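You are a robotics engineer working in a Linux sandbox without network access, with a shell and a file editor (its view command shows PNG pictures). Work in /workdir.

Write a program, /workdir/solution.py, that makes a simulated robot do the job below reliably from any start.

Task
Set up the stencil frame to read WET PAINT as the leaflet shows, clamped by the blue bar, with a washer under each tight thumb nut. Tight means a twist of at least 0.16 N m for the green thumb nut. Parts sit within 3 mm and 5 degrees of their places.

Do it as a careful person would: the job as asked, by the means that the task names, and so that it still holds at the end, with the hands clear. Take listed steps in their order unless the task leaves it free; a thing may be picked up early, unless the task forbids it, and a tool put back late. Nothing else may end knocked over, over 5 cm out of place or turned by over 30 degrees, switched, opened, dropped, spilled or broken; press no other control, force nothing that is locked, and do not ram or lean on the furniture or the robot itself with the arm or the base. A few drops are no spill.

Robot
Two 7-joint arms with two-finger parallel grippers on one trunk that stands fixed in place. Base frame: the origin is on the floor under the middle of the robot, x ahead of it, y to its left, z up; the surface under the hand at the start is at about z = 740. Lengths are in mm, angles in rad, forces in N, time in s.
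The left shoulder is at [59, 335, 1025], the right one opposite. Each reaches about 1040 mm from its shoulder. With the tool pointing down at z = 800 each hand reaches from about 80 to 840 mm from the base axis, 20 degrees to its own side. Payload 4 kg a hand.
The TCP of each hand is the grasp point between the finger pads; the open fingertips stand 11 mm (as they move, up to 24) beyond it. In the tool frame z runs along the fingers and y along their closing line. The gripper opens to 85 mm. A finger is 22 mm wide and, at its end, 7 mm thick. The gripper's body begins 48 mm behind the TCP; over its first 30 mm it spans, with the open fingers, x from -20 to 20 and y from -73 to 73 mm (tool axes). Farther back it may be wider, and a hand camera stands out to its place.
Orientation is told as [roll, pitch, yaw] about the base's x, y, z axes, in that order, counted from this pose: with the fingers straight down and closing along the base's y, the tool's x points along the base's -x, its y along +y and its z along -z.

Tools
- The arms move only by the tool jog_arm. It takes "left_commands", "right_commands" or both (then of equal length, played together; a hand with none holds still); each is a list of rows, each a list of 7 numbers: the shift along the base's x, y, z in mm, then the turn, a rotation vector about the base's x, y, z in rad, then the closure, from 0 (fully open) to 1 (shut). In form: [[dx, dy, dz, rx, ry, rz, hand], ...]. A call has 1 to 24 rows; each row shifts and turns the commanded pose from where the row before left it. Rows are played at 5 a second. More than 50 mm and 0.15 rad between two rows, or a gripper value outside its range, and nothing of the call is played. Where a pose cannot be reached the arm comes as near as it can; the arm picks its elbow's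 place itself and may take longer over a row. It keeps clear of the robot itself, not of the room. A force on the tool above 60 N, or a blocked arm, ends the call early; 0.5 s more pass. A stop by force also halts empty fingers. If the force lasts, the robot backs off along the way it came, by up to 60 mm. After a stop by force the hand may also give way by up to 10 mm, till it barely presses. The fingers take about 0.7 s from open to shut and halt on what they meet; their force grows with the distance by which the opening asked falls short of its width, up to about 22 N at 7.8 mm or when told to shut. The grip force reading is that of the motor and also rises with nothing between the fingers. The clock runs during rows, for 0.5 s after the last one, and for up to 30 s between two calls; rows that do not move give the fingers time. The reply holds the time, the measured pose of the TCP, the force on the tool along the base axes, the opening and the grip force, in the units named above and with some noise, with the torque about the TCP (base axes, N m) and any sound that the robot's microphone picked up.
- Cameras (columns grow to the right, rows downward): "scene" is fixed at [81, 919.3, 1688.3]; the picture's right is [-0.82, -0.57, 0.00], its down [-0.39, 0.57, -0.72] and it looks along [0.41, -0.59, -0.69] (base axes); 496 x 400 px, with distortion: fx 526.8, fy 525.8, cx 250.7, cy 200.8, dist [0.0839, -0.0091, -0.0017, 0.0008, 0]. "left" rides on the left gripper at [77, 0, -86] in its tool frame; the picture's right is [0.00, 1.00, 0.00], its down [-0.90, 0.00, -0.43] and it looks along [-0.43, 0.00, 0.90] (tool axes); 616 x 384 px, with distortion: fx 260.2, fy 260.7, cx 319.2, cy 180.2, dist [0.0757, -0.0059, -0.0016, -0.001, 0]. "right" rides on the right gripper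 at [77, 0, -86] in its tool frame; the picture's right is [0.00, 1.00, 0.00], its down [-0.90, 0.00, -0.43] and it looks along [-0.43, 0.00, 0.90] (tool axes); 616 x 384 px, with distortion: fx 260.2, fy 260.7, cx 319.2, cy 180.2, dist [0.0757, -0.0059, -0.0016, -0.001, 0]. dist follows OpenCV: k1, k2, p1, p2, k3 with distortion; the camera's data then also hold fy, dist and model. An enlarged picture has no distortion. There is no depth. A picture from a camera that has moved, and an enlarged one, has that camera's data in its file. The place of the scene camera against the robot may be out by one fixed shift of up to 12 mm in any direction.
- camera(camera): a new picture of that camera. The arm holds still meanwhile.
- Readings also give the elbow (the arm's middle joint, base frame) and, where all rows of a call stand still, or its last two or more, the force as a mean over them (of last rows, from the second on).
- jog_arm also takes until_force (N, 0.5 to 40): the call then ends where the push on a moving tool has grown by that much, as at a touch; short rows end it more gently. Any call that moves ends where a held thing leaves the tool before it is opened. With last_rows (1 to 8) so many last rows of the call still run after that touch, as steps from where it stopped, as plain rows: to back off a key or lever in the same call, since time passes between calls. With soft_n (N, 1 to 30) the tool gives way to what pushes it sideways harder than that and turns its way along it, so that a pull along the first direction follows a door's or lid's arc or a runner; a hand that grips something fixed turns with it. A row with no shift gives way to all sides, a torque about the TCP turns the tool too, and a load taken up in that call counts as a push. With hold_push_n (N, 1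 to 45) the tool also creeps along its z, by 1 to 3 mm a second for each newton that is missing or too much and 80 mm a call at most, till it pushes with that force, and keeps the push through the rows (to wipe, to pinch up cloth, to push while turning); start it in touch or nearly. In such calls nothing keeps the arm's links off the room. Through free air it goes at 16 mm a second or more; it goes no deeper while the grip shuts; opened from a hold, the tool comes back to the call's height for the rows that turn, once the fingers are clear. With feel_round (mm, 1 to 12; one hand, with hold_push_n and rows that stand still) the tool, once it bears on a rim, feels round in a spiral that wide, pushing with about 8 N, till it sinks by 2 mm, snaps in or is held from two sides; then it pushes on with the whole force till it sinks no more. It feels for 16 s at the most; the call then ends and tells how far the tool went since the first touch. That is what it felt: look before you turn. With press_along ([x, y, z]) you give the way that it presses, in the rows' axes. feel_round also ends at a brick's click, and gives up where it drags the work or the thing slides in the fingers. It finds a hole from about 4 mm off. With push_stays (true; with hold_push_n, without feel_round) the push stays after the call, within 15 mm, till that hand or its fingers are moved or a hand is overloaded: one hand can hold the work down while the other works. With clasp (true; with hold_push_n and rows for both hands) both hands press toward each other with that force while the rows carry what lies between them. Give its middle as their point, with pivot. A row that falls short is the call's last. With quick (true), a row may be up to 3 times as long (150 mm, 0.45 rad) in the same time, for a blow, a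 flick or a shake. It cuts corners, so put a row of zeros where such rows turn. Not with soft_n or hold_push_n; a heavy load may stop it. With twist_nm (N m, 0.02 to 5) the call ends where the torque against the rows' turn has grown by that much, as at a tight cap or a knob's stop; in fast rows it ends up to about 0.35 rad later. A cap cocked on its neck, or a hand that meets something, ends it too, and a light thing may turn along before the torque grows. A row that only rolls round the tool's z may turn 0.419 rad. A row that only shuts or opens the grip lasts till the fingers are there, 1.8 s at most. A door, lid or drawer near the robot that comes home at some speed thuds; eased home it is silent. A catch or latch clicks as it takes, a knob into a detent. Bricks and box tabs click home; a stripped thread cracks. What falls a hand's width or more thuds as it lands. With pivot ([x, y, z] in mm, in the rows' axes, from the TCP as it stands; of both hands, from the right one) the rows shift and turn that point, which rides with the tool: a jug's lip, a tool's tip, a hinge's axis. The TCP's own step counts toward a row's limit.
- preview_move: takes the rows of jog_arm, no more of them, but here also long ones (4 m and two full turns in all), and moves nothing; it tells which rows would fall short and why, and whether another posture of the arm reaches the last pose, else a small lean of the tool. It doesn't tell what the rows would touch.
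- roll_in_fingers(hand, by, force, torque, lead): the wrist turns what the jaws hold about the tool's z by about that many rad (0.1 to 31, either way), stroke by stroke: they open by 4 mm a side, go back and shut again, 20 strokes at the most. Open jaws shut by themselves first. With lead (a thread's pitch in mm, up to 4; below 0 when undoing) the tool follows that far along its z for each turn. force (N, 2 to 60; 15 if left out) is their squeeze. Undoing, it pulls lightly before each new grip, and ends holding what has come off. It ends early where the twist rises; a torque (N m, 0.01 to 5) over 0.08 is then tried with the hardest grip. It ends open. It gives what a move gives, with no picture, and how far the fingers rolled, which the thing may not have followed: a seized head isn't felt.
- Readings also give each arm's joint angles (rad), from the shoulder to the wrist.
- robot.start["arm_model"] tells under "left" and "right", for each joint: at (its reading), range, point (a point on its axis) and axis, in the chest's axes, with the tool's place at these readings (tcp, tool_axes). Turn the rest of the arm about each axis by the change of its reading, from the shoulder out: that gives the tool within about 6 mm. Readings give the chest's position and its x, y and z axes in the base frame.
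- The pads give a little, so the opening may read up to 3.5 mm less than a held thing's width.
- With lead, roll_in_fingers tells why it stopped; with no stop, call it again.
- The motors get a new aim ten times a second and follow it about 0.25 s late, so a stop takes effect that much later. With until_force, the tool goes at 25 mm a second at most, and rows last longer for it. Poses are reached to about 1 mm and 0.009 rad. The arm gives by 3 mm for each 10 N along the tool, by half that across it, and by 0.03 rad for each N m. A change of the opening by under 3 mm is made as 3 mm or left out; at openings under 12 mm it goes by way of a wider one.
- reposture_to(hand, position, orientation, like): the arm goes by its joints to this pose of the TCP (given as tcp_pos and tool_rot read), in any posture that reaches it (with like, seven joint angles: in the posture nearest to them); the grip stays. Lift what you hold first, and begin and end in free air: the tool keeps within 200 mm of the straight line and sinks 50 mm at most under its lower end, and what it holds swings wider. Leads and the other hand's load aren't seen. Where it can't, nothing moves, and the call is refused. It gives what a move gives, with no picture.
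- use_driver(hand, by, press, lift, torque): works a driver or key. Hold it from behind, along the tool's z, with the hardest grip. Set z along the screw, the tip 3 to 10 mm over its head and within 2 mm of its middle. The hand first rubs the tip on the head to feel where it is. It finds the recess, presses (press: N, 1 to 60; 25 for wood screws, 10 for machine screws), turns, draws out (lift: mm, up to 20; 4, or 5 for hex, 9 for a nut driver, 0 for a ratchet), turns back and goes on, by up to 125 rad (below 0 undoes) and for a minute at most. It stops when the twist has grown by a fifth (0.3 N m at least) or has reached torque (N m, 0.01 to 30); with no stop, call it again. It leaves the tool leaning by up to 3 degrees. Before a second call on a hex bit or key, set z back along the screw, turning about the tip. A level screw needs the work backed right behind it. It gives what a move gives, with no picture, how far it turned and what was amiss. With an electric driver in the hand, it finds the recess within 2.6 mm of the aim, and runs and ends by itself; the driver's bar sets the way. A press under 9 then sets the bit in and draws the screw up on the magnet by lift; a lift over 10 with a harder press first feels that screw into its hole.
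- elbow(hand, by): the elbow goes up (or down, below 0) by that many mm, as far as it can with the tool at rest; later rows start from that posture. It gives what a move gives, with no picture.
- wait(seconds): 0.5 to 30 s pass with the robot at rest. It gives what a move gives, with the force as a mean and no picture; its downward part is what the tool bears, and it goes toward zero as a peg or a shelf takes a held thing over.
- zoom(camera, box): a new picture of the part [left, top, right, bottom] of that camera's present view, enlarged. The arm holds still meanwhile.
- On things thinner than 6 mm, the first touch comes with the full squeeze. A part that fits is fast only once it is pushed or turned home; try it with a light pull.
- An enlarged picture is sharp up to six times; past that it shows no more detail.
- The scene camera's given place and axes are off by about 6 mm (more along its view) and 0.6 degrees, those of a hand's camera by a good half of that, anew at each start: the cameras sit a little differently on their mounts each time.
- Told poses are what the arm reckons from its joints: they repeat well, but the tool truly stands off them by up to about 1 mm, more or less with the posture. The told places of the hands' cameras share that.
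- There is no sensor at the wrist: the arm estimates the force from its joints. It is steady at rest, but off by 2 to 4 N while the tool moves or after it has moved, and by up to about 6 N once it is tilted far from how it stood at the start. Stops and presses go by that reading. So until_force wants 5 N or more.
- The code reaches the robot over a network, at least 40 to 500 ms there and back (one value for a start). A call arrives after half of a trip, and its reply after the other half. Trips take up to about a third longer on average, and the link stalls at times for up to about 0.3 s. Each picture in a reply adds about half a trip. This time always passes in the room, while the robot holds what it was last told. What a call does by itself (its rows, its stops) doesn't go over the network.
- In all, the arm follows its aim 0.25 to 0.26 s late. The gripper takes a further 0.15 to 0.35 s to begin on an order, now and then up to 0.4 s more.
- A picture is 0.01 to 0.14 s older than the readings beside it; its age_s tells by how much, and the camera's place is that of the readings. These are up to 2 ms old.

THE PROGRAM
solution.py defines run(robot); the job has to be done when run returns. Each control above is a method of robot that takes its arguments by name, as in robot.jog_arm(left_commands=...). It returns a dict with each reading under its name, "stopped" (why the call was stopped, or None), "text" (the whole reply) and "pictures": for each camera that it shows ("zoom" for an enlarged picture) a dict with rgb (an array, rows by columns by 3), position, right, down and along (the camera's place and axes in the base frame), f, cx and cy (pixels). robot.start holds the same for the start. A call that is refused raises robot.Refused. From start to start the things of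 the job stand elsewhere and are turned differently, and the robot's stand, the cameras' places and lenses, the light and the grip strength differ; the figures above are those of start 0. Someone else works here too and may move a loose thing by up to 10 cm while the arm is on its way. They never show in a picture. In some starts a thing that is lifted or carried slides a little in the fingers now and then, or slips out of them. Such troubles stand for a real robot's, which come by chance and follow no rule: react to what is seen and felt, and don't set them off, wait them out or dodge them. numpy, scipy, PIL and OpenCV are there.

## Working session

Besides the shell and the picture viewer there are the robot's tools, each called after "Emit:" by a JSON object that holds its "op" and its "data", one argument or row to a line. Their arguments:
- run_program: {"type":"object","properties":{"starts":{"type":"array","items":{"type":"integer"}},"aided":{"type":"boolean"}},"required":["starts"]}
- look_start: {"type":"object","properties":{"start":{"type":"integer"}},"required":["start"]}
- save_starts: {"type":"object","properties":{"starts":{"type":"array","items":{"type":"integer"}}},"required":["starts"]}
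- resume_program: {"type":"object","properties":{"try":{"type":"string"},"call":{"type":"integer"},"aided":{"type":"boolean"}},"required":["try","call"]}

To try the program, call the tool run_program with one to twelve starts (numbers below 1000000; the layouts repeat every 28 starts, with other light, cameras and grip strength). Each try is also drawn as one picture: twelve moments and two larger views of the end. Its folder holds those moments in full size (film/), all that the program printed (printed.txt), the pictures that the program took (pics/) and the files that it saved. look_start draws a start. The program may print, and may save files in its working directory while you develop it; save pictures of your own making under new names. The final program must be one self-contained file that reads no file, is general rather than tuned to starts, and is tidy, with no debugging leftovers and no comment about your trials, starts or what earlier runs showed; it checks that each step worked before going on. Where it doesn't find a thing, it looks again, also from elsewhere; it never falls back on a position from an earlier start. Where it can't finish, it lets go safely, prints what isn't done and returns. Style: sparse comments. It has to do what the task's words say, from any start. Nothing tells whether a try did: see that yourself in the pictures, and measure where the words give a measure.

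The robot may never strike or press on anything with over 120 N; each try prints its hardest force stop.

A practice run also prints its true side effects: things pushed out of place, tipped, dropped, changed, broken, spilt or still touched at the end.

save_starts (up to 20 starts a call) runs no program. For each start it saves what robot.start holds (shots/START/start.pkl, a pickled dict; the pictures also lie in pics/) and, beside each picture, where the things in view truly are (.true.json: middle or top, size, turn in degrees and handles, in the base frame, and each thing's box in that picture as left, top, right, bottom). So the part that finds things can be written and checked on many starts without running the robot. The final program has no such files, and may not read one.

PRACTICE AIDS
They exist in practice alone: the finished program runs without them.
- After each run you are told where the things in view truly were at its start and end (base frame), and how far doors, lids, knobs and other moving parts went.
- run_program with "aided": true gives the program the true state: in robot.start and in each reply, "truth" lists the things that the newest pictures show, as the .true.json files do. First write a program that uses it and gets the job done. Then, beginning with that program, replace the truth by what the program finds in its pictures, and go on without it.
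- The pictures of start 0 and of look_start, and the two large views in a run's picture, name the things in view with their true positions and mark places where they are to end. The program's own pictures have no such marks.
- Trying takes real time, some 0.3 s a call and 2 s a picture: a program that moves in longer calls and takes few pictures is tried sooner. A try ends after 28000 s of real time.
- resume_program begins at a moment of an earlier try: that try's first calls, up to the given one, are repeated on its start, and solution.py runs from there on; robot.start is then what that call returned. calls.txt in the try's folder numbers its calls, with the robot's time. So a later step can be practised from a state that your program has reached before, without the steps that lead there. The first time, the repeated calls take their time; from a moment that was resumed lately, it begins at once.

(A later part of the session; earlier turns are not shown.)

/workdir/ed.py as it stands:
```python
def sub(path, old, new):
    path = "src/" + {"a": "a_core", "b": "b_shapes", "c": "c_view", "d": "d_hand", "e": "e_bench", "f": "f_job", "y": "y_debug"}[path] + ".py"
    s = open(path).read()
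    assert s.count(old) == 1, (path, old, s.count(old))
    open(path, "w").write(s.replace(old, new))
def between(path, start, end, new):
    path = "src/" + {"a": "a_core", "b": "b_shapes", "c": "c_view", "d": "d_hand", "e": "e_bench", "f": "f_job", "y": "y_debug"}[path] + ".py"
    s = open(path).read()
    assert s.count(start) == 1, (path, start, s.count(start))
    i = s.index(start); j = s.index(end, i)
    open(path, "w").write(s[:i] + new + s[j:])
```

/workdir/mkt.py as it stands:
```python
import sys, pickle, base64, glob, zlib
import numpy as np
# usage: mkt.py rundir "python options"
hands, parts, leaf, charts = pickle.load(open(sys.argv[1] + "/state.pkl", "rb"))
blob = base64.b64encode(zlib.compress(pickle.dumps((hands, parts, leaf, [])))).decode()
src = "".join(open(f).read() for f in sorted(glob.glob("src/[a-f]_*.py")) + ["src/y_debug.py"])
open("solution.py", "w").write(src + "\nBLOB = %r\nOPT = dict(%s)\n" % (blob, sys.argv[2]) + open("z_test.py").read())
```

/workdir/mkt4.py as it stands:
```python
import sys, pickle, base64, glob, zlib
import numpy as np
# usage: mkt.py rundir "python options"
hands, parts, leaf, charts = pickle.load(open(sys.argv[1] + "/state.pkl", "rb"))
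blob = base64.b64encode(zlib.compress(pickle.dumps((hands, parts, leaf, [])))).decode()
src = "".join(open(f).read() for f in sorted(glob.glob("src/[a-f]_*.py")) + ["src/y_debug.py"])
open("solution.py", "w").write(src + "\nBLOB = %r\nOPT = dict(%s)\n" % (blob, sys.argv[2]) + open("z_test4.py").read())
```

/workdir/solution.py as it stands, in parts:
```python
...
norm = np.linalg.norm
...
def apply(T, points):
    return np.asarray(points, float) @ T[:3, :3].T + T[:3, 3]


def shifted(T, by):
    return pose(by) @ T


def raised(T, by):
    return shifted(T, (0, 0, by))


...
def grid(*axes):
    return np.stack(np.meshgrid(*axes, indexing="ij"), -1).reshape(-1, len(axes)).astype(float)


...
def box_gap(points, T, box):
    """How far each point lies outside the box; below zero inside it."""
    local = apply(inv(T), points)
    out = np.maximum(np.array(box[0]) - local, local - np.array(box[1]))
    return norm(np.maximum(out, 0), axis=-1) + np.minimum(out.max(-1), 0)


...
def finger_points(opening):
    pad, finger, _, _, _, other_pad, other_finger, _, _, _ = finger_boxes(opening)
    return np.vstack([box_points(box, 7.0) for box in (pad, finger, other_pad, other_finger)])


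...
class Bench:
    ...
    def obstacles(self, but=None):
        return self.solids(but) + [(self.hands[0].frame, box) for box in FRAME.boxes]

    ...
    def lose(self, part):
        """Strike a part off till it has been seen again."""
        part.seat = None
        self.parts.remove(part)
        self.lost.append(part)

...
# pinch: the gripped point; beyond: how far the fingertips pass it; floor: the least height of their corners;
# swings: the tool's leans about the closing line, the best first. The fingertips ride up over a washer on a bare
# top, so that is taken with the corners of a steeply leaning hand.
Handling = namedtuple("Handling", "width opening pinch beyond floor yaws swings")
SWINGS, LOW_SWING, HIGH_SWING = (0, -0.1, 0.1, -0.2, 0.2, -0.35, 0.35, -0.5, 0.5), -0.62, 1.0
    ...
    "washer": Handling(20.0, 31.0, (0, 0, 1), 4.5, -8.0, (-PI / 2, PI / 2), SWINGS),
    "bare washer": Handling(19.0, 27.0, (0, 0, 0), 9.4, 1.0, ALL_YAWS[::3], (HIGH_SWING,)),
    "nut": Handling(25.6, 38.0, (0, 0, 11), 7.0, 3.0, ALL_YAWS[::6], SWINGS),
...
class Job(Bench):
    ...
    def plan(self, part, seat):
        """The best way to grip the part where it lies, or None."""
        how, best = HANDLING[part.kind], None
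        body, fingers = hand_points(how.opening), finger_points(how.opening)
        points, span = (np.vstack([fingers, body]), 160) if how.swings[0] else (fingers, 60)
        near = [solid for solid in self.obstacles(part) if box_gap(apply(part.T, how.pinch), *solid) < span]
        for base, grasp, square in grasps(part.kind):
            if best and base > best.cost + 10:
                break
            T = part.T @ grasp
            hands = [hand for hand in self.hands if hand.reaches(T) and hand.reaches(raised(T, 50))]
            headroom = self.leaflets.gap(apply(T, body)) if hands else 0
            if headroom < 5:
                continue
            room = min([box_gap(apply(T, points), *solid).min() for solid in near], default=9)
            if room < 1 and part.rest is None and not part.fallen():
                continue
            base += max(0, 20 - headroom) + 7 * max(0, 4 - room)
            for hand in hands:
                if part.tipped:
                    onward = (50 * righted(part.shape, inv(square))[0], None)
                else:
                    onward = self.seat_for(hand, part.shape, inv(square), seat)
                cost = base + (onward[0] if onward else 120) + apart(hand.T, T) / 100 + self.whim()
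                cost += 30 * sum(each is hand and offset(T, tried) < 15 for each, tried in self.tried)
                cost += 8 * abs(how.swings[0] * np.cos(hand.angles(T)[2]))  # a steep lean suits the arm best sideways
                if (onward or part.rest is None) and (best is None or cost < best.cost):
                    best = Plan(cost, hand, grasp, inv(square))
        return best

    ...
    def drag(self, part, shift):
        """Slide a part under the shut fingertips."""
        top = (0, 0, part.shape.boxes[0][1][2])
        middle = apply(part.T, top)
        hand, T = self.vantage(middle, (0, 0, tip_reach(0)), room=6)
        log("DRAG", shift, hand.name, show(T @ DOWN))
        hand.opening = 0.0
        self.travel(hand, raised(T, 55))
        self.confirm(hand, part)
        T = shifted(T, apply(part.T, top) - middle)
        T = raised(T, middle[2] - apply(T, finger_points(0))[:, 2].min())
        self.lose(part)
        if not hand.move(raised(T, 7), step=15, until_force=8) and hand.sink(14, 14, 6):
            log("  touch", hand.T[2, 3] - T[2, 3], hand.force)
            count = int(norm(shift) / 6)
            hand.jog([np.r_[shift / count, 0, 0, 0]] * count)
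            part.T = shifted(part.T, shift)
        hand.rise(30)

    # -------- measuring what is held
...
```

```bash
cd /workdir && grep -v "steep" runs/062_start59/log.txt | cut -c1-160
```

```text
PLAN washer (649.4 464.8 755.9 | 0.08 0.04 89.83) (3, 'left', '(0.0 0.0 20.6 | 0.00 0.00 90.00)')
  #1 examine l rest q0.86 s1.00 (648.6 463.9 740.7 | 0.01 0.52 89.72)
RECORD rest 'rest' (-304.3 35.5 0.7 | -0.52 0.01 179.70)
TROUBLE Trouble the washer isn't as it was
  #2 examine l rest q0.22 s1.00 (515.4 702.1 740.1 | -0.03 0.03 -49.05)
  #3 examine l rest q0.80 s1.00 (648.1 464.0 740.2 | 0.13 -0.28 -90.17)
RECORD rest 'rest' (-304.4 35.0 0.2 | 0.28 0.13 -0.19)
  #4 examine l washer q1.00 s1.00 (640.3 480.4 740.0 | -0.03 -0.06 0.00)
RECORD bare washer 'washer' (-320.2 28.7 6.0 | 0.00 0.00 89.98)
PLAN washer (641.8 479.8 746.0 | 0.00 0.00 0.00) None
DRAG [9.18485099e-16 1.50000000e+01 0.00000000e+00] left (641.8 479.8 772.0 | 0.00 0.00 157.20)
  #5 examine l washer q0.81 s1.00 (639.0 480.8 740.2 | -0.14 -0.10 0.00)
  touch 2.1387733479134567 1.7291616465790582
  #6 examine l rest q0.90 s1.00 (648.4 465.0 740.1 | -0.01 -0.12 -89.96)
RECORD rest 'rest' (-305.4 35.3 0.1 | 0.12 -0.01 0.02)
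  #7 examine l washer q1.00 s1.00 (642.2 495.0 739.7 | -0.03 -0.04 -0.00)
RECORD bare washer 'washer' (-335.4 29.1 -0.3 | 0.04 -0.03 89.98)
PLAN washer (642.2 495.0 739.7 | -0.03 -0.04 -0.00) (52, 'left', '(3.2 -11.9 23.1 | 55.34 14.83 -75.00)')
  #8 examine l washer q1.00 s1.00 (642.2 495.6 739.7 | -0.03 -0.01 -0.00)
  pick (1.3 0.1 -0.7 | -0.05 0.20 -0.16) 0.0
TROUBLE Trouble the fingers missed the washer
  #9 examine l rest q0.90 s1.00 (649.2 462.7 740.2 | -0.30 -0.23 90.48)
RECORD rest 'rest' (-303.1 36.1 0.2 | 0.23 -0.30 -179.53)
  #10 examine l rest q0.30 s1.00 (823.5 634.2 740.0 | -0.07 -0.07 0.03)
  #11 examine l washer q0.99 s1.00 (638.6 493.7 739.6 | 0.04 0.03 -0.00)
RECORD bare washer 'washer' (-334.1 25.5 -0.4 | -0.03 0.04 89.98)
PLAN washer (638.6 493.7 739.6 | 0.04 0.03 -0.00) (78, 'left', '(3.2 -11.9 23.1 | 55.34 14.83 -75.00)')
  #12 examine l washer q0.99 s1.00 (638.4 495.3 739.6 | -0.06 -0.01 -0.00)
  pick (0.1 0.3 -0.6 | -0.10 0.06 0.05) 18.7
TROUBLE DROPPED washer 17 0 (17, 0)
HELD washer width 0.0 of 18.7 at [650.  481.8 764.7] before [650.  482.  764.5] None
TROUBLE Trouble the washer has left the fingers
  #13 examine l rest q0.79 s1.00 (652.1 462.4 740.3 | -0.11 -0.09 87.36)
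RECORD rest 'rest' (-302.8 39.0 0.3 | 0.09 -0.11 177.34)
  #14 examine l rest q0.35 s1.00 (825.0 634.1 740.1 | 0.00 -0.07 0.25)
  #15 examine l rest q0.35 s1.00 (842.3 634.0 739.9 | 0.03 -0.12 0.15)
  #16 examine l rest q0.34 s1.00 (842.4 634.0 740.1 | -0.14 0.00 0.07)
  #17 examine l washer q0.93 s1.00 (651.1 480.3 740.0 | 0.02 0.02 -0.00)
RECORD bare washer 'washer' (-321.9 37.5 6.0 | 0.00 0.00 89.98)
PLAN washer (650.6 481.5 746.0 | 0.00 0.00 0.00) None
DRAG [ 3.88228568 14.48888739  0.        ] left (650.6 481.5 772.0 | 0.00 0.00 -88.25)
  #18 examine l washer q0.99 s1.00 (650.2 481.9 745.9 | 0.40 -0.73 0.00)
  touch 2.3687376696477713 2.0322401432901573
  #19 examine l rest q0.30 s1.00 (440.4 633.8 740.0 | 0.02 -0.02 -0.02)
  #20 examine l rest q0.28 s0.95 (491.7 634.0 740.0 | -0.07 -0.02 -179.26)
  #21 examine l rest q0.84 s1.00 (652.2 462.7 740.2 | -0.26 0.49 87.36)
RECORD rest 'rest' (-303.1 39.1 0.2 | -0.49 -0.26 177.34)
  #22 examine l washer q1.00 s1.00 (651.6 489.5 740.0 | -0.04 0.08 -0.00)
RECORD bare washer 'washer' (-329.9 38.5 -0.0 | -0.08 -0.04 89.98)
PLAN washer (651.6 489.5 740.0 | -0.04 0.08 -0.00) (40, 'left', '(-0.0 -12.4 23.1 | 57.30 -0.00 -90.00)')
  #23 examine l washer q0.71 s1.00 (652.1 491.3 740.5 | -36.78 2.89 0.00)
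TROUBLE Trouble the washer isn't as it was
  #24 examine l rest q0.83 s1.00 (652.5 462.6 740.4 | -0.14 0.02 -92.55)
RECORD rest 'rest' (-303.0 39.4 0.4 | -0.02 -0.14 -2.57)
  #25 examine l rest q0.50 s0.63 (866.1 634.1 740.0 | -0.14 0.02 0.13)
  #26 examine l washer q0.99 s1.00 (652.3 489.3 739.7 | 0.03 -0.04 0.00)
RECORD bare washer 'washer' (-329.7 39.2 -0.3 | 0.04 0.03 89.98)
PLAN washer (652.3 489.3 739.7 | 0.03 -0.04 0.00) None
DRAG [1.8369702e-15 3.0000000e+01 0.0000000e+00] left (652.3 489.3 765.7 | 0.00 0.00 -99.04)
  #27 examine l washer q0.99 s1.00 (652.1 490.3 744.3 | -23.13 -1.05 0.00)
  touch 6.768196187576336 2.238302928559939
  #28 examine l rest q0.44 s0.71 (338.6 634.2 740.0 | -0.11 -0.00 90.19)
  #29 examine l rest q0.29 s1.00 (372.5 634.2 740.0 | 0.01 0.02 -90.00)
  #30 examine l rest q0.32 s1.00 (409.5 634.2 740.1 | -0.26 -0.01 0.06)
  #31 examine l rest q0.30 s1.00 (595.2 634.6 740.0 | 0.17 -0.01 -0.25)
  #32 examine l rest q0.29 s1.00 (591.1 634.7 740.0 | 0.25 0.07 0.14)
  #33 examine l rest q0.91 s1.00 (652.3 462.6 740.1 | -0.29 0.45 87.41)
RECORD rest 'rest' (-303.0 39.2 0.1 | -0.45 -0.29 177.40)
  #34 examine l washer q1.00 s1.00 (651.7 492.5 739.7 | 0.11 -0.05 0.00)
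RECORD bare washer 'washer' (-332.9 38.7 -0.3 | 0.05 0.11 89.98)
PLAN washer (651.7 492.5 739.7 | 0.11 -0.05 0.00) (47, 'left', '(-3.2 -11.9 23.1 | 55.34 -14.83 -105.00)')
  #35 examine l washer q0.99 s1.00 (651.9 493.8 739.7 | -0.04 0.02 -0.00)
  pick (1.6 0.3 -0.4 | 0.14 0.27 0.16) 0.0
TROUBLE Trouble the fingers missed the washer
  #36 examine l rest q0.89 s1.00 (652.6 461.3 740.3 | -0.28 0.24 -92.10)
RECORD rest 'rest' (-301.7 39.5 0.3 | -0.24 -0.28 -2.12)
  #37 examine l washer q0.99 s1.00 (651.0 491.9 739.4 | 0.05 0.01 0.00)
RECORD bare washer 'washer' (-332.3 37.9 -0.6 | -0.01 0.05 89.98)
PLAN washer (651.0 491.9 739.4 | 0.05 0.01 0.00) (84, 'left', '(-0.0 -12.4 23.1 | 57.30 -0.00 -90.00)')
  #38 examine l washer q0.94 s1.00 (651.2 493.5 739.4 | -0.07 0.01 -0.00)
  pick (0.2 0.6 0.1 | -0.35 0.07 0.22) 18.5
TROUBLE DROPPED washer -16 8 (-16, 8)
HELD washer width 0.0 of 18.5 at [641.7 448.4 765.1] before [641.8 448.3 765. ] None
TROUBLE Trouble the washer has left the fingers
  #39 examine l rest q0.84 s1.00 (652.7 461.1 740.5 | 0.22 -0.02 -92.11)
RECORD rest 'rest' (-301.5 39.6 0.5 | 0.02 0.22 -2.13)
  #40 examine l washer q0.91 s1.00 (642.1 446.2 739.9 | 0.04 0.01 0.00)
RECORD bare washer 'washer' (-288.0 28.7 6.0 | 0.00 0.00 89.98)
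PLAN washer (641.9 447.6 746.0 | 0.00 0.00 0.00) None
DRAG [-5.5109106e-15 -3.0000000e+01  0.0000000e+00] left (641.9 447.6 772.0 | 0.00 0.00 -102.69)
  #41 examine l washer q0.81 s1.00 (641.3 448.1 746.6 | 1.92 -5.13 -0.00)
  touch 8.360038401499537 2.0124611797498106
  #42 examine l rest q0.77 s1.00 (652.6 460.9 740.4 | -0.07 0.32 87.87)
RECORD rest 'rest' (-301.3 39.5 0.4 | -0.32 -0.07 177.85)
  #43 examine l washer q1.00 s1.00 (640.7 447.1 740.2 | -0.01 0.04 -0.00)
RECORD bare washer 'washer' (-287.9 28.4 6.0 | 0.00 0.00 89.98)
PLAN washer (641.5 447.5 746.0 | 0.00 0.00 0.00) None
DRAG [ -3.88228568 -14.48888739   0.        ] left (641.5 447.5 772.0 | 0.00 0.00 -137.07)
  #44 examine l washer q0.93 s1.00 (641.6 447.4 746.6 | 2.21 -1.99 -0.00)
  touch 8.433952276075956 0.8602325267042626
  #45 examine l rest q0.25 s1.00 (515.4 702.5 740.1 | 0.12 0.02 129.97)
  #46 examine l rest q0.24 s1.00 (621.2 634.1 740.0 | 0.09 -0.00 179.54)
  #47 examine l rest q0.77 s1.00 (653.1 461.1 740.3 | 0.18 -0.02 87.86)
RECORD rest 'rest' (-301.5 40.0 0.3 | 0.02 0.18 177.85)
  #48 examine l washer q1.00 s1.00 (640.7 447.8 740.1 | -0.00 0.00 0.00)
RECORD bare washer 'washer' (-288.3 28.7 6.0 | 0.00 0.00 89.98)
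PLAN washer (641.8 447.9 746.0 | 0.00 0.00 0.00) None
DRAG [-10.60660172 -10.60660172   0.        ] left (641.8 447.9 772.0 | 0.00 0.00 -171.42)
  #49 examine l washer q0.87 s1.00 (639.5 447.2 740.5 | 0.11 0.22 0.00)
  touch 2.4644276873908666 1.174734012447073
  #50 examine l rest q0.25 s1.00 (515.7 702.8 740.1 | 0.19 -0.09 127.47)
  #51 examine l rest q0.81 s1.00 (653.1 461.0 740.4 | 0.04 0.02 -92.07)
RECORD rest 'rest' (-301.4 40.0 0.4 | -0.02 0.04 -2.09)
  #52 examine l washer q1.00 s1.00 (636.8 443.9 739.9 | -0.02 -0.01 0.00)
RECORD bare washer 'washer' (-284.0 24.9 6.0 | 0.00 0.00 89.98)
PLAN washer (638.0 443.6 746.0 | 0.00 0.00 0.00) (47, 'left', '(-6.2 -10.7 23.1 | 49.62 -28.65 -120.00)')
  #53 examine l washer q0.99 s1.00 (639.1 444.3 748.1 | -3.22 1.33 -0.00)
  pick (-5.6 -0.1 3.8 | -0.29 0.11 0.11) 19.2
TROUBLE DROPPED washer 19 -12 (19, -12)
HELD washer width 0.0 of 19.2 at [640.4 443.  765.2] before [640.3 443.1 765.1] None
TROUBLE Trouble the washer has left the fingers
  #54 examine l rest q0.91 s1.00 (654.2 466.1 740.6 | 0.31 0.25 89.81)
RECORD rest 'rest' (-306.5 41.1 0.6 | -0.25 0.31 179.79)
  #55 examine l washer q0.00 s1.00 (629.6 350.4 740.0 | -0.03 -0.00 -0.00)
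  #56 examine l washer q1.00 s1.00 (640.2 437.4 738.9 | 26.45 -0.29 0.00)
RECORD bare washer 'washer' (-277.8 27.1 -1.1 | 0.30 26.45 89.98)
PLAN washer (640.2 437.4 738.9 | 26.45 -0.29 0.00) (26, 'left', '(3.2 11.9 23.1 | -55.34 14.83 75.00)')
  #57 confirm l washer q0.97 s1.00 (640.5 438.3 744.0 | 31.62 -0.26 0.02)
STOP stopped in row 1 (left hand): the held thing left the tool; the commanded pose is now the measured one
  pick (-0.9 -0.3 2.3 | -0.02 -0.02 -0.31) 0.0
TROUBLE Trouble the fingers missed the washer
  #58 examine l rest q0.91 s1.00 (654.7 474.2 740.3 | 0.28 -0.09 78.74)
RECORD rest 'rest' (-314.6 41.6 0.3 | 0.09 0.28 168.72)
  #59 examine l washer q1.00 s1.00 (634.6 447.7 739.5 | -0.07 0.00 0.00)
RECORD bare washer 'washer' (-288.1 21.5 -0.5 | -0.00 -0.07 89.98)
PLAN washer (634.6 447.7 739.5 | -0.07 0.00 0.00) (55, 'left', '(-0.0 -12.4 23.1 | 57.30 -0.00 -90.00)')
  #60 examine l washer q0.94 s1.00 (634.3 448.7 739.3 | -0.07 0.00 -0.00)
TROUBLE Trouble the fingers came down on something beside the washer
  #61 examine l rest q0.96 s1.00 (654.4 473.5 740.6 | 0.19 -0.28 78.77)
RECORD rest 'rest' (-313.9 41.3 0.6 | 0.28 0.19 168.75)
  #62 examine l washer q0.97 s1.00 (634.3 446.9 739.5 | 0.05 0.02 0.00)
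RECORD bare washer 'washer' (-287.3 21.2 -0.5 | -0.02 0.05 89.98)
PLAN washer (634.3 446.9 739.5 | 0.05 0.02 0.00) (77, 'left', '(-0.0 -12.4 23.1 | 57.30 -0.00 -90.00)')
  #63 examine l washer q0.97 s1.00 (634.3 448.5 739.5 | -0.07 0.00 -0.00)
TROUBLE Trouble the fingers came down on something beside the washer
  #64 examine l rest q0.96 s1.00 (654.3 473.7 740.5 | -0.02 -0.16 78.76)
RECORD rest 'rest' (-314.1 41.2 0.5 | 0.16 -0.02 168.74)
  #65 examine l washer q0.99 s1.00 (634.1 447.0 739.5 | 0.05 0.02 0.00)
RECORD bare washer 'washer' (-287.4 21.0 -0.5 | -0.02 0.05 89.98)
PLAN washer (634.1 447.0 739.5 | 0.05 0.02 0.00) (103, 'left', '(-0.0 -12.4 23.1 | 57.30 -0.00 -90.00)')
  #66 examine l washer q0.96 s1.00 (634.3 448.5 739.4 | -0.06 0.00 -0.00)
TROUBLE Trouble the fingers came down on something beside the washer
  #67 examine l rest q0.90 s1.00 (654.4 473.7 740.5 | -0.05 0.03 -101.30)
RECORD rest 'rest' (-314.1 41.3 0.5 | -0.03 -0.05 -11.32)
  #68 examine l washer q1.00 s1.00 (634.2 447.0 739.6 | 0.06 0.03 0.00)
RECORD bare washer 'washer' (-287.4 21.1 -0.4 | -0.03 0.06 89.98)
PLAN washer (634.2 447.0 739.6 | 0.06 0.03 0.00) (136, 'left', '(-0.0 -12.4 23.1 | 57.30 -0.00 -90.00)')
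DRAG [  3.88228568 -14.48888739   0.        ] left (634.2 447.0 765.6 | 0.00 0.00 -91.14)
  #69 examine l washer q0.84 s1.00 (634.0 447.4 739.4 | 0.04 -0.01 0.00)
  touch 6.606055692174664 3.972404813208241
  #70 examine l rest q0.82 s1.00 (654.4 472.8 740.4 | -0.04 0.17 78.60)
RECORD rest 'rest' (-313.2 41.3 0.4 | -0.17 -0.04 168.58)
  #71 examine l washer q0.94 s1.00 (633.9 446.6 739.7 | 0.02 -0.02 -0.00)
RECORD bare washer 'washer' (-287.0 20.8 -0.3 | 0.02 0.02 89.98)
PLAN washer (633.9 446.6 739.7 | 0.02 -0.02 -0.00) (132, 'left', '(-0.0 -12.4 23.1 | 57.30 -0.00 -90.00)')
DRAG [  3.88228568 -14.48888739   0.        ] left (633.9 446.6 765.7 | 0.00 0.00 -125.56)
  #72 examine l washer q0.88 s1.00 (633.9 447.2 739.4 | 0.09 -0.11 -0.00)
  touch 6.549451840415941 0.9486832980505139
  #73 examine l rest q0.25 s1.00 (590.8 633.8 740.1 | -0.16 0.01 -0.10)
  #74 examine l rest q0.83 s1.00 (654.4 472.2 740.3 | -0.05 0.05 -101.22)
RECORD rest 'rest' (-312.6 41.3 0.3 | -0.05 -0.05 -11.24)
  #75 examine l washer q1.00 s1.00 (633.6 446.2 739.6 | 0.01 -0.03 0.00)
RECORD bare washer 'washer' (-286.6 20.5 -0.4 | 0.03 0.01 89.98)
PLAN washer (633.6 446.2 739.6 | 0.01 -0.03 0.00) (136, 'left', '(-0.0 -12.4 23.1 | 57.30 -0.00 -90.00)')
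DRAG [  7.5        -12.99038106   0.        ] left (633.6 446.2 765.6 | 0.00 0.00 -159.97)
  #76 examine l washer q0.79 s1.00 (634.3 446.5 739.5 | 0.04 -0.02 0.00)
  touch 6.311690164043512 1.2083045973594573
  #77 examine l rest q0.17 s1.00 (503.9 689.5 740.0 | 0.03 -0.04 124.76)
  #78 examine l rest q0.92 s1.00 (655.0 472.5 740.6 | 0.14 -0.27 -101.00)
RECORD rest 'rest' (-312.9 41.9 0.6 | 0.27 0.14 -11.02)
  #79 examine l washer q0.97 s1.00 (633.7 446.5 739.5 | -0.01 -0.06 -0.00)
RECORD bare washer 'washer' (-286.9 20.6 -0.5 | 0.06 -0.01 89.98)
PLAN washer (633.7 446.5 739.5 | -0.01 -0.06 -0.00) (138, 'left', '(-0.0 -12.4 23.1 | 57.30 -0.00 -90.00)')
DRAG [ -7.5        -12.99038106   0.        ] left (633.7 446.5 765.5 | 0.00 0.00 177.14)
  #80 examine l washer q0.99 s1.00 (634.1 446.1 739.4 | -0.06 -0.08 0.00)
  touch 0.9848764418279643 1.8055470085267789
  #81 examine l rest q0.17 s1.00 (515.7 703.0 740.0 | 0.01 -0.02 124.41)
  #82 examine l rest q0.89 s1.00 (655.0 472.6 740.3 | -0.04 0.08 78.94)
RECORD rest 'rest' (-313.0 41.9 0.3 | -0.08 -0.04 168.92)
  #83 examine l washer q1.00 s1.00 (633.0 444.4 739.6 | -0.03 -0.02 -0.00)
RECORD bare washer 'washer' (-284.8 19.9 -0.4 | 0.02 -0.03 89.98)
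PLAN washer (633.0 444.4 739.6 | -0.03 -0.02 -0.00) (116, 'left', '(-0.0 -12.4 23.1 | 57.30 -0.00 -90.00)')
  #84 examine l washer q0.96 s1.00 (633.8 445.6 739.3 | -0.07 0.00 -0.00)
STOP stopped in row 1 (left hand): the held thing left the tool; the commanded pose is now the measured one
  pick (1.1 0.9 -2.4 | -0.10 -0.22 0.10) 0.0
TROUBLE Trouble the fingers missed the washer
Stopped the fingers missed the washer
```

View /workdir/runs/062_start59/film.png

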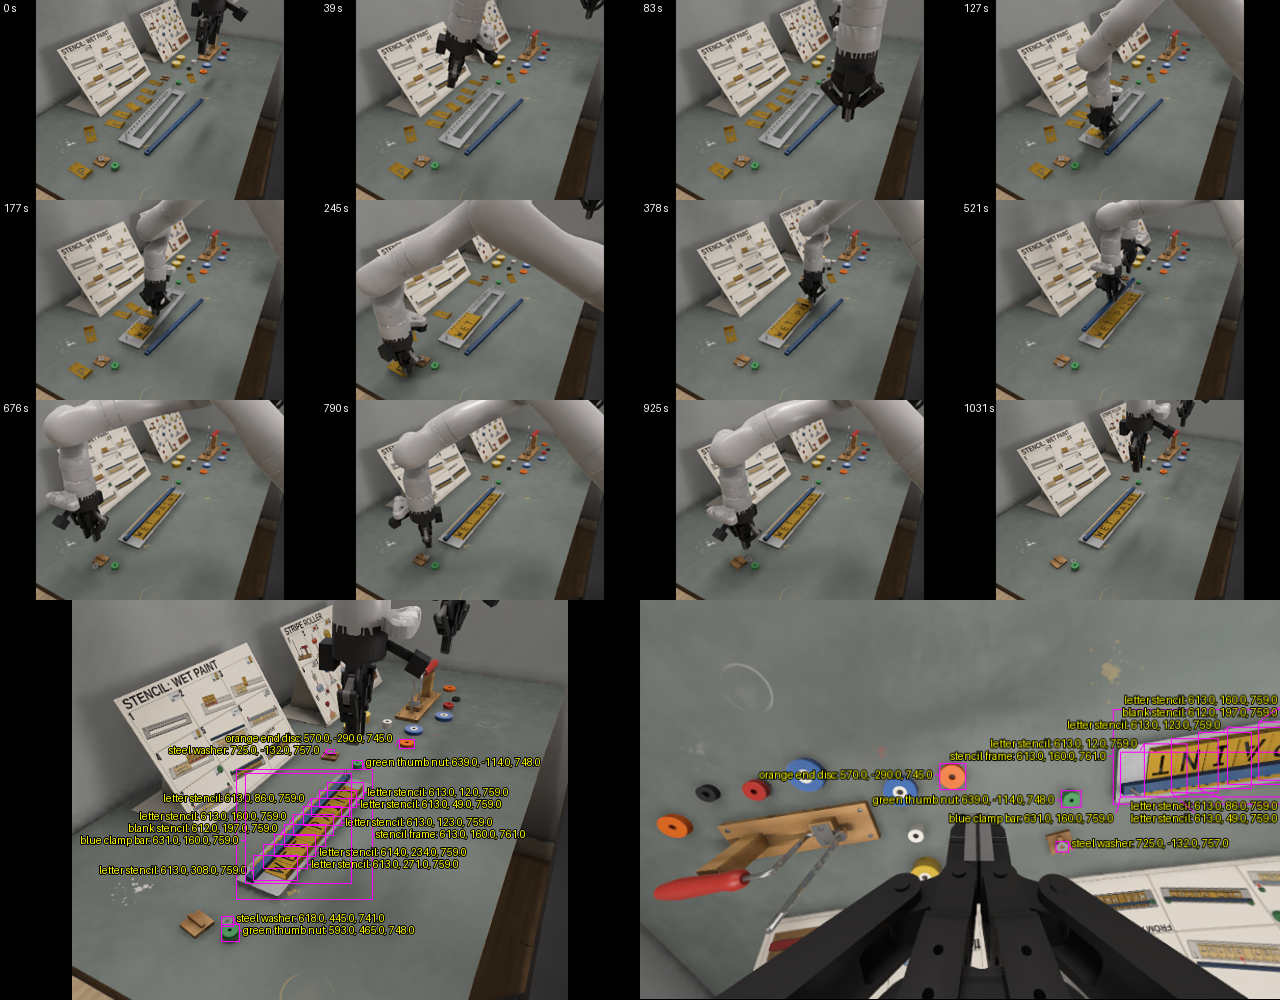

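```bash
cd /workdir && python - <<'E'
from ed import *
sub("f", '''# swings: the tool's leans about the closing line, the best first. The fingertips ride up over a washer on a bare
# top, so that is taken with the corners of a steeply leaning hand.
Handling = namedtuple("Handling", "width opening pinch beyond floor yaws swings")''', '''# swings: the tool's leans about the closing line, the best first; room: the gap wanted round the fingers.
# The fingertips ride up over a washer on a bare top, so that is taken with the corners of a steeply leaning hand.
Handling = namedtuple("Handling", "width opening pinch beyond floor yaws swings room", defaults=(4.0,))''')
sub("f", '''ALL_YAWS[::3], (HIGH_SWING,)),''', '''ALL_YAWS[::3], (HIGH_SWING,), 20.0),''')
sub("f", '''            room = min([box_gap(apply(T, points), *solid).min() for solid in near], default=9)
            if room < 1''', '''            room = min([box_gap(apply(T, points), *solid).min() for solid in near], default=how.room)
            if room < 1''')
sub("f", "7 * max(0, 4 - room)", "7 * max(0, how.room - room)")
sub("f", '''        T = raised(T, middle[2] - apply(T, finger_points(0))[:, 2].min())
        self.lose(part)
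''', '''        T = raised(T, middle[2] - apply(T, finger_points(0))[:, 2].min())
        self.lose(part)

        def cramp(aside):
            tips = apply(T, finger_points(0)) + aside
            return norm(aside) + 4 * max(0, 5 - min(box_gap(tips, *solid).min() for solid in self.obstacles()))

        T = shifted(T, min(grid(np.arange(-8, 9, 2), np.arange(-8, 9, 2), [0]), key=cramp))
''')
E
python mkt4.py runs/060_start59 "done=10, upto=12, drops=[(17,0),(-16,8),(19,-12),(24,0),(-26,-5)], tries=40" && python -m py_compile solution.py
```

```text
(no output)
```

Emit:
{"op": "resume_program", "data": {
  "try": "runs/059_start59",
  "call": 393
}}

```text
start 59: the program ran to its end; ended at 1480 s after 564 calls; force stops 0; side effects: none; picture: runs/063_start59/film.png
truly, at the start (base frame, mm): stencil frame middle [613.0, 160.0, 761.0], turned -90.0 degrees; letter stencil middle [739.0, 23.0, 748.0], turned -90.0 degrees; letter stencil middle [730.0, 292.0, 748.0], turned -84.0 degrees; letter stencil middle [598.0, -190.0, 748.0], turned 37.0 degrees; blank stencil middle [729.0, 163.0, 748.0], turned -106.0 degrees; letter stencil middle [685.0, 523.0, 748.0], turned -95.0 degrees; letter stencil middle [748.0, -66.0, 748.0], turned -93.0 degrees; letter stencil middle [741.0, 230.0, 748.0], turned -87.0 degrees; letter stencil middle [769.0, 387.0, 748.0], turned 51.0 degrees; letter stencil middle [719.0, 90.0, 748.0], turned -105.0 degrees; blue clamp bar middle [508.0, 174.0, 746.0], turned -98.0 degrees; steel washer middle [649.0, 465.0, 757.0], turned 90.0 degrees; steel washer middle [725.0, -132.0, 757.0], turned 99.0 degrees; green thumb nut middle [593.0, 465.0, 748.0], turned -179.0 degrees; green thumb nut middle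 [639.0, -114.0, 748.0], turned 4.0 degrees; orange end disc middle [570.0, -290.0, 745.0], turned 90.0 degrees
truly, at the end (base frame, mm): stencil frame middle [613.0, 160.0, 761.0], turned -90.0 degrees; letter stencil middle [613.0, 308.0, 759.0], turned -90.0 degrees; letter stencil middle [613.0, 271.0, 759.0], turned -91.0 degrees; letter stencil middle [613.0, 12.0, 759.0], turned -91.0 degrees; blank stencil middle [612.0, 197.0, 759.0], turned -90.0 degrees; letter stencil middle [613.0, 160.0, 759.0], turned -91.0 degrees; letter stencil middle [613.0, 123.0, 759.0], turned -90.0 degrees; letter stencil middle [613.0, 86.0, 759.0], turned -90.0 degrees; letter stencil middle [613.0, 49.0, 759.0], turned -91.0 degrees; letter stencil middle [614.0, 234.0, 759.0], turned -90.0 degrees; blue clamp bar middle [630.0, 160.0, 759.0], turned 90.0 degrees; steel washer middle [649.0, 494.0, 741.0], turned 50.0 degrees; steel washer middle [725.0, -132.0, 757.0], turned 99.0 degrees; green thumb nut middle [593.0, 465.0, 748.0], turned -179.0 degrees; green thumb nut middle [639.0, -114.0, 748.0], turned 4.0 degrees; orange end disc middle [570.0, -290.0, 745.0], turned 90.0 degrees
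TROUBLE Trouble the washer isn't as it was
TROUBLE DROPPED washer 17 0 (17, 0)
TROUBLE Trouble the washer has left the fingers
TROUBLE Trouble the fingers missed the washer
TROUBLE DROPPED washer -16 8 (-16, 8)
TROUBLE Trouble the washer has left the fingers
TROUBLE Trouble the fingers missed the washer
TROUBLE Trouble the fingers missed the washer
TROUBLE DROPPED washer 19 -12 (19, -12)
TROUBLE Trouble the washer has left the fingers
TROUBLE DROPPED washer 24 0 (24, 0)
TROUBLE Trouble the washer has left the fingers
Stopped the washer has left the fingers
```

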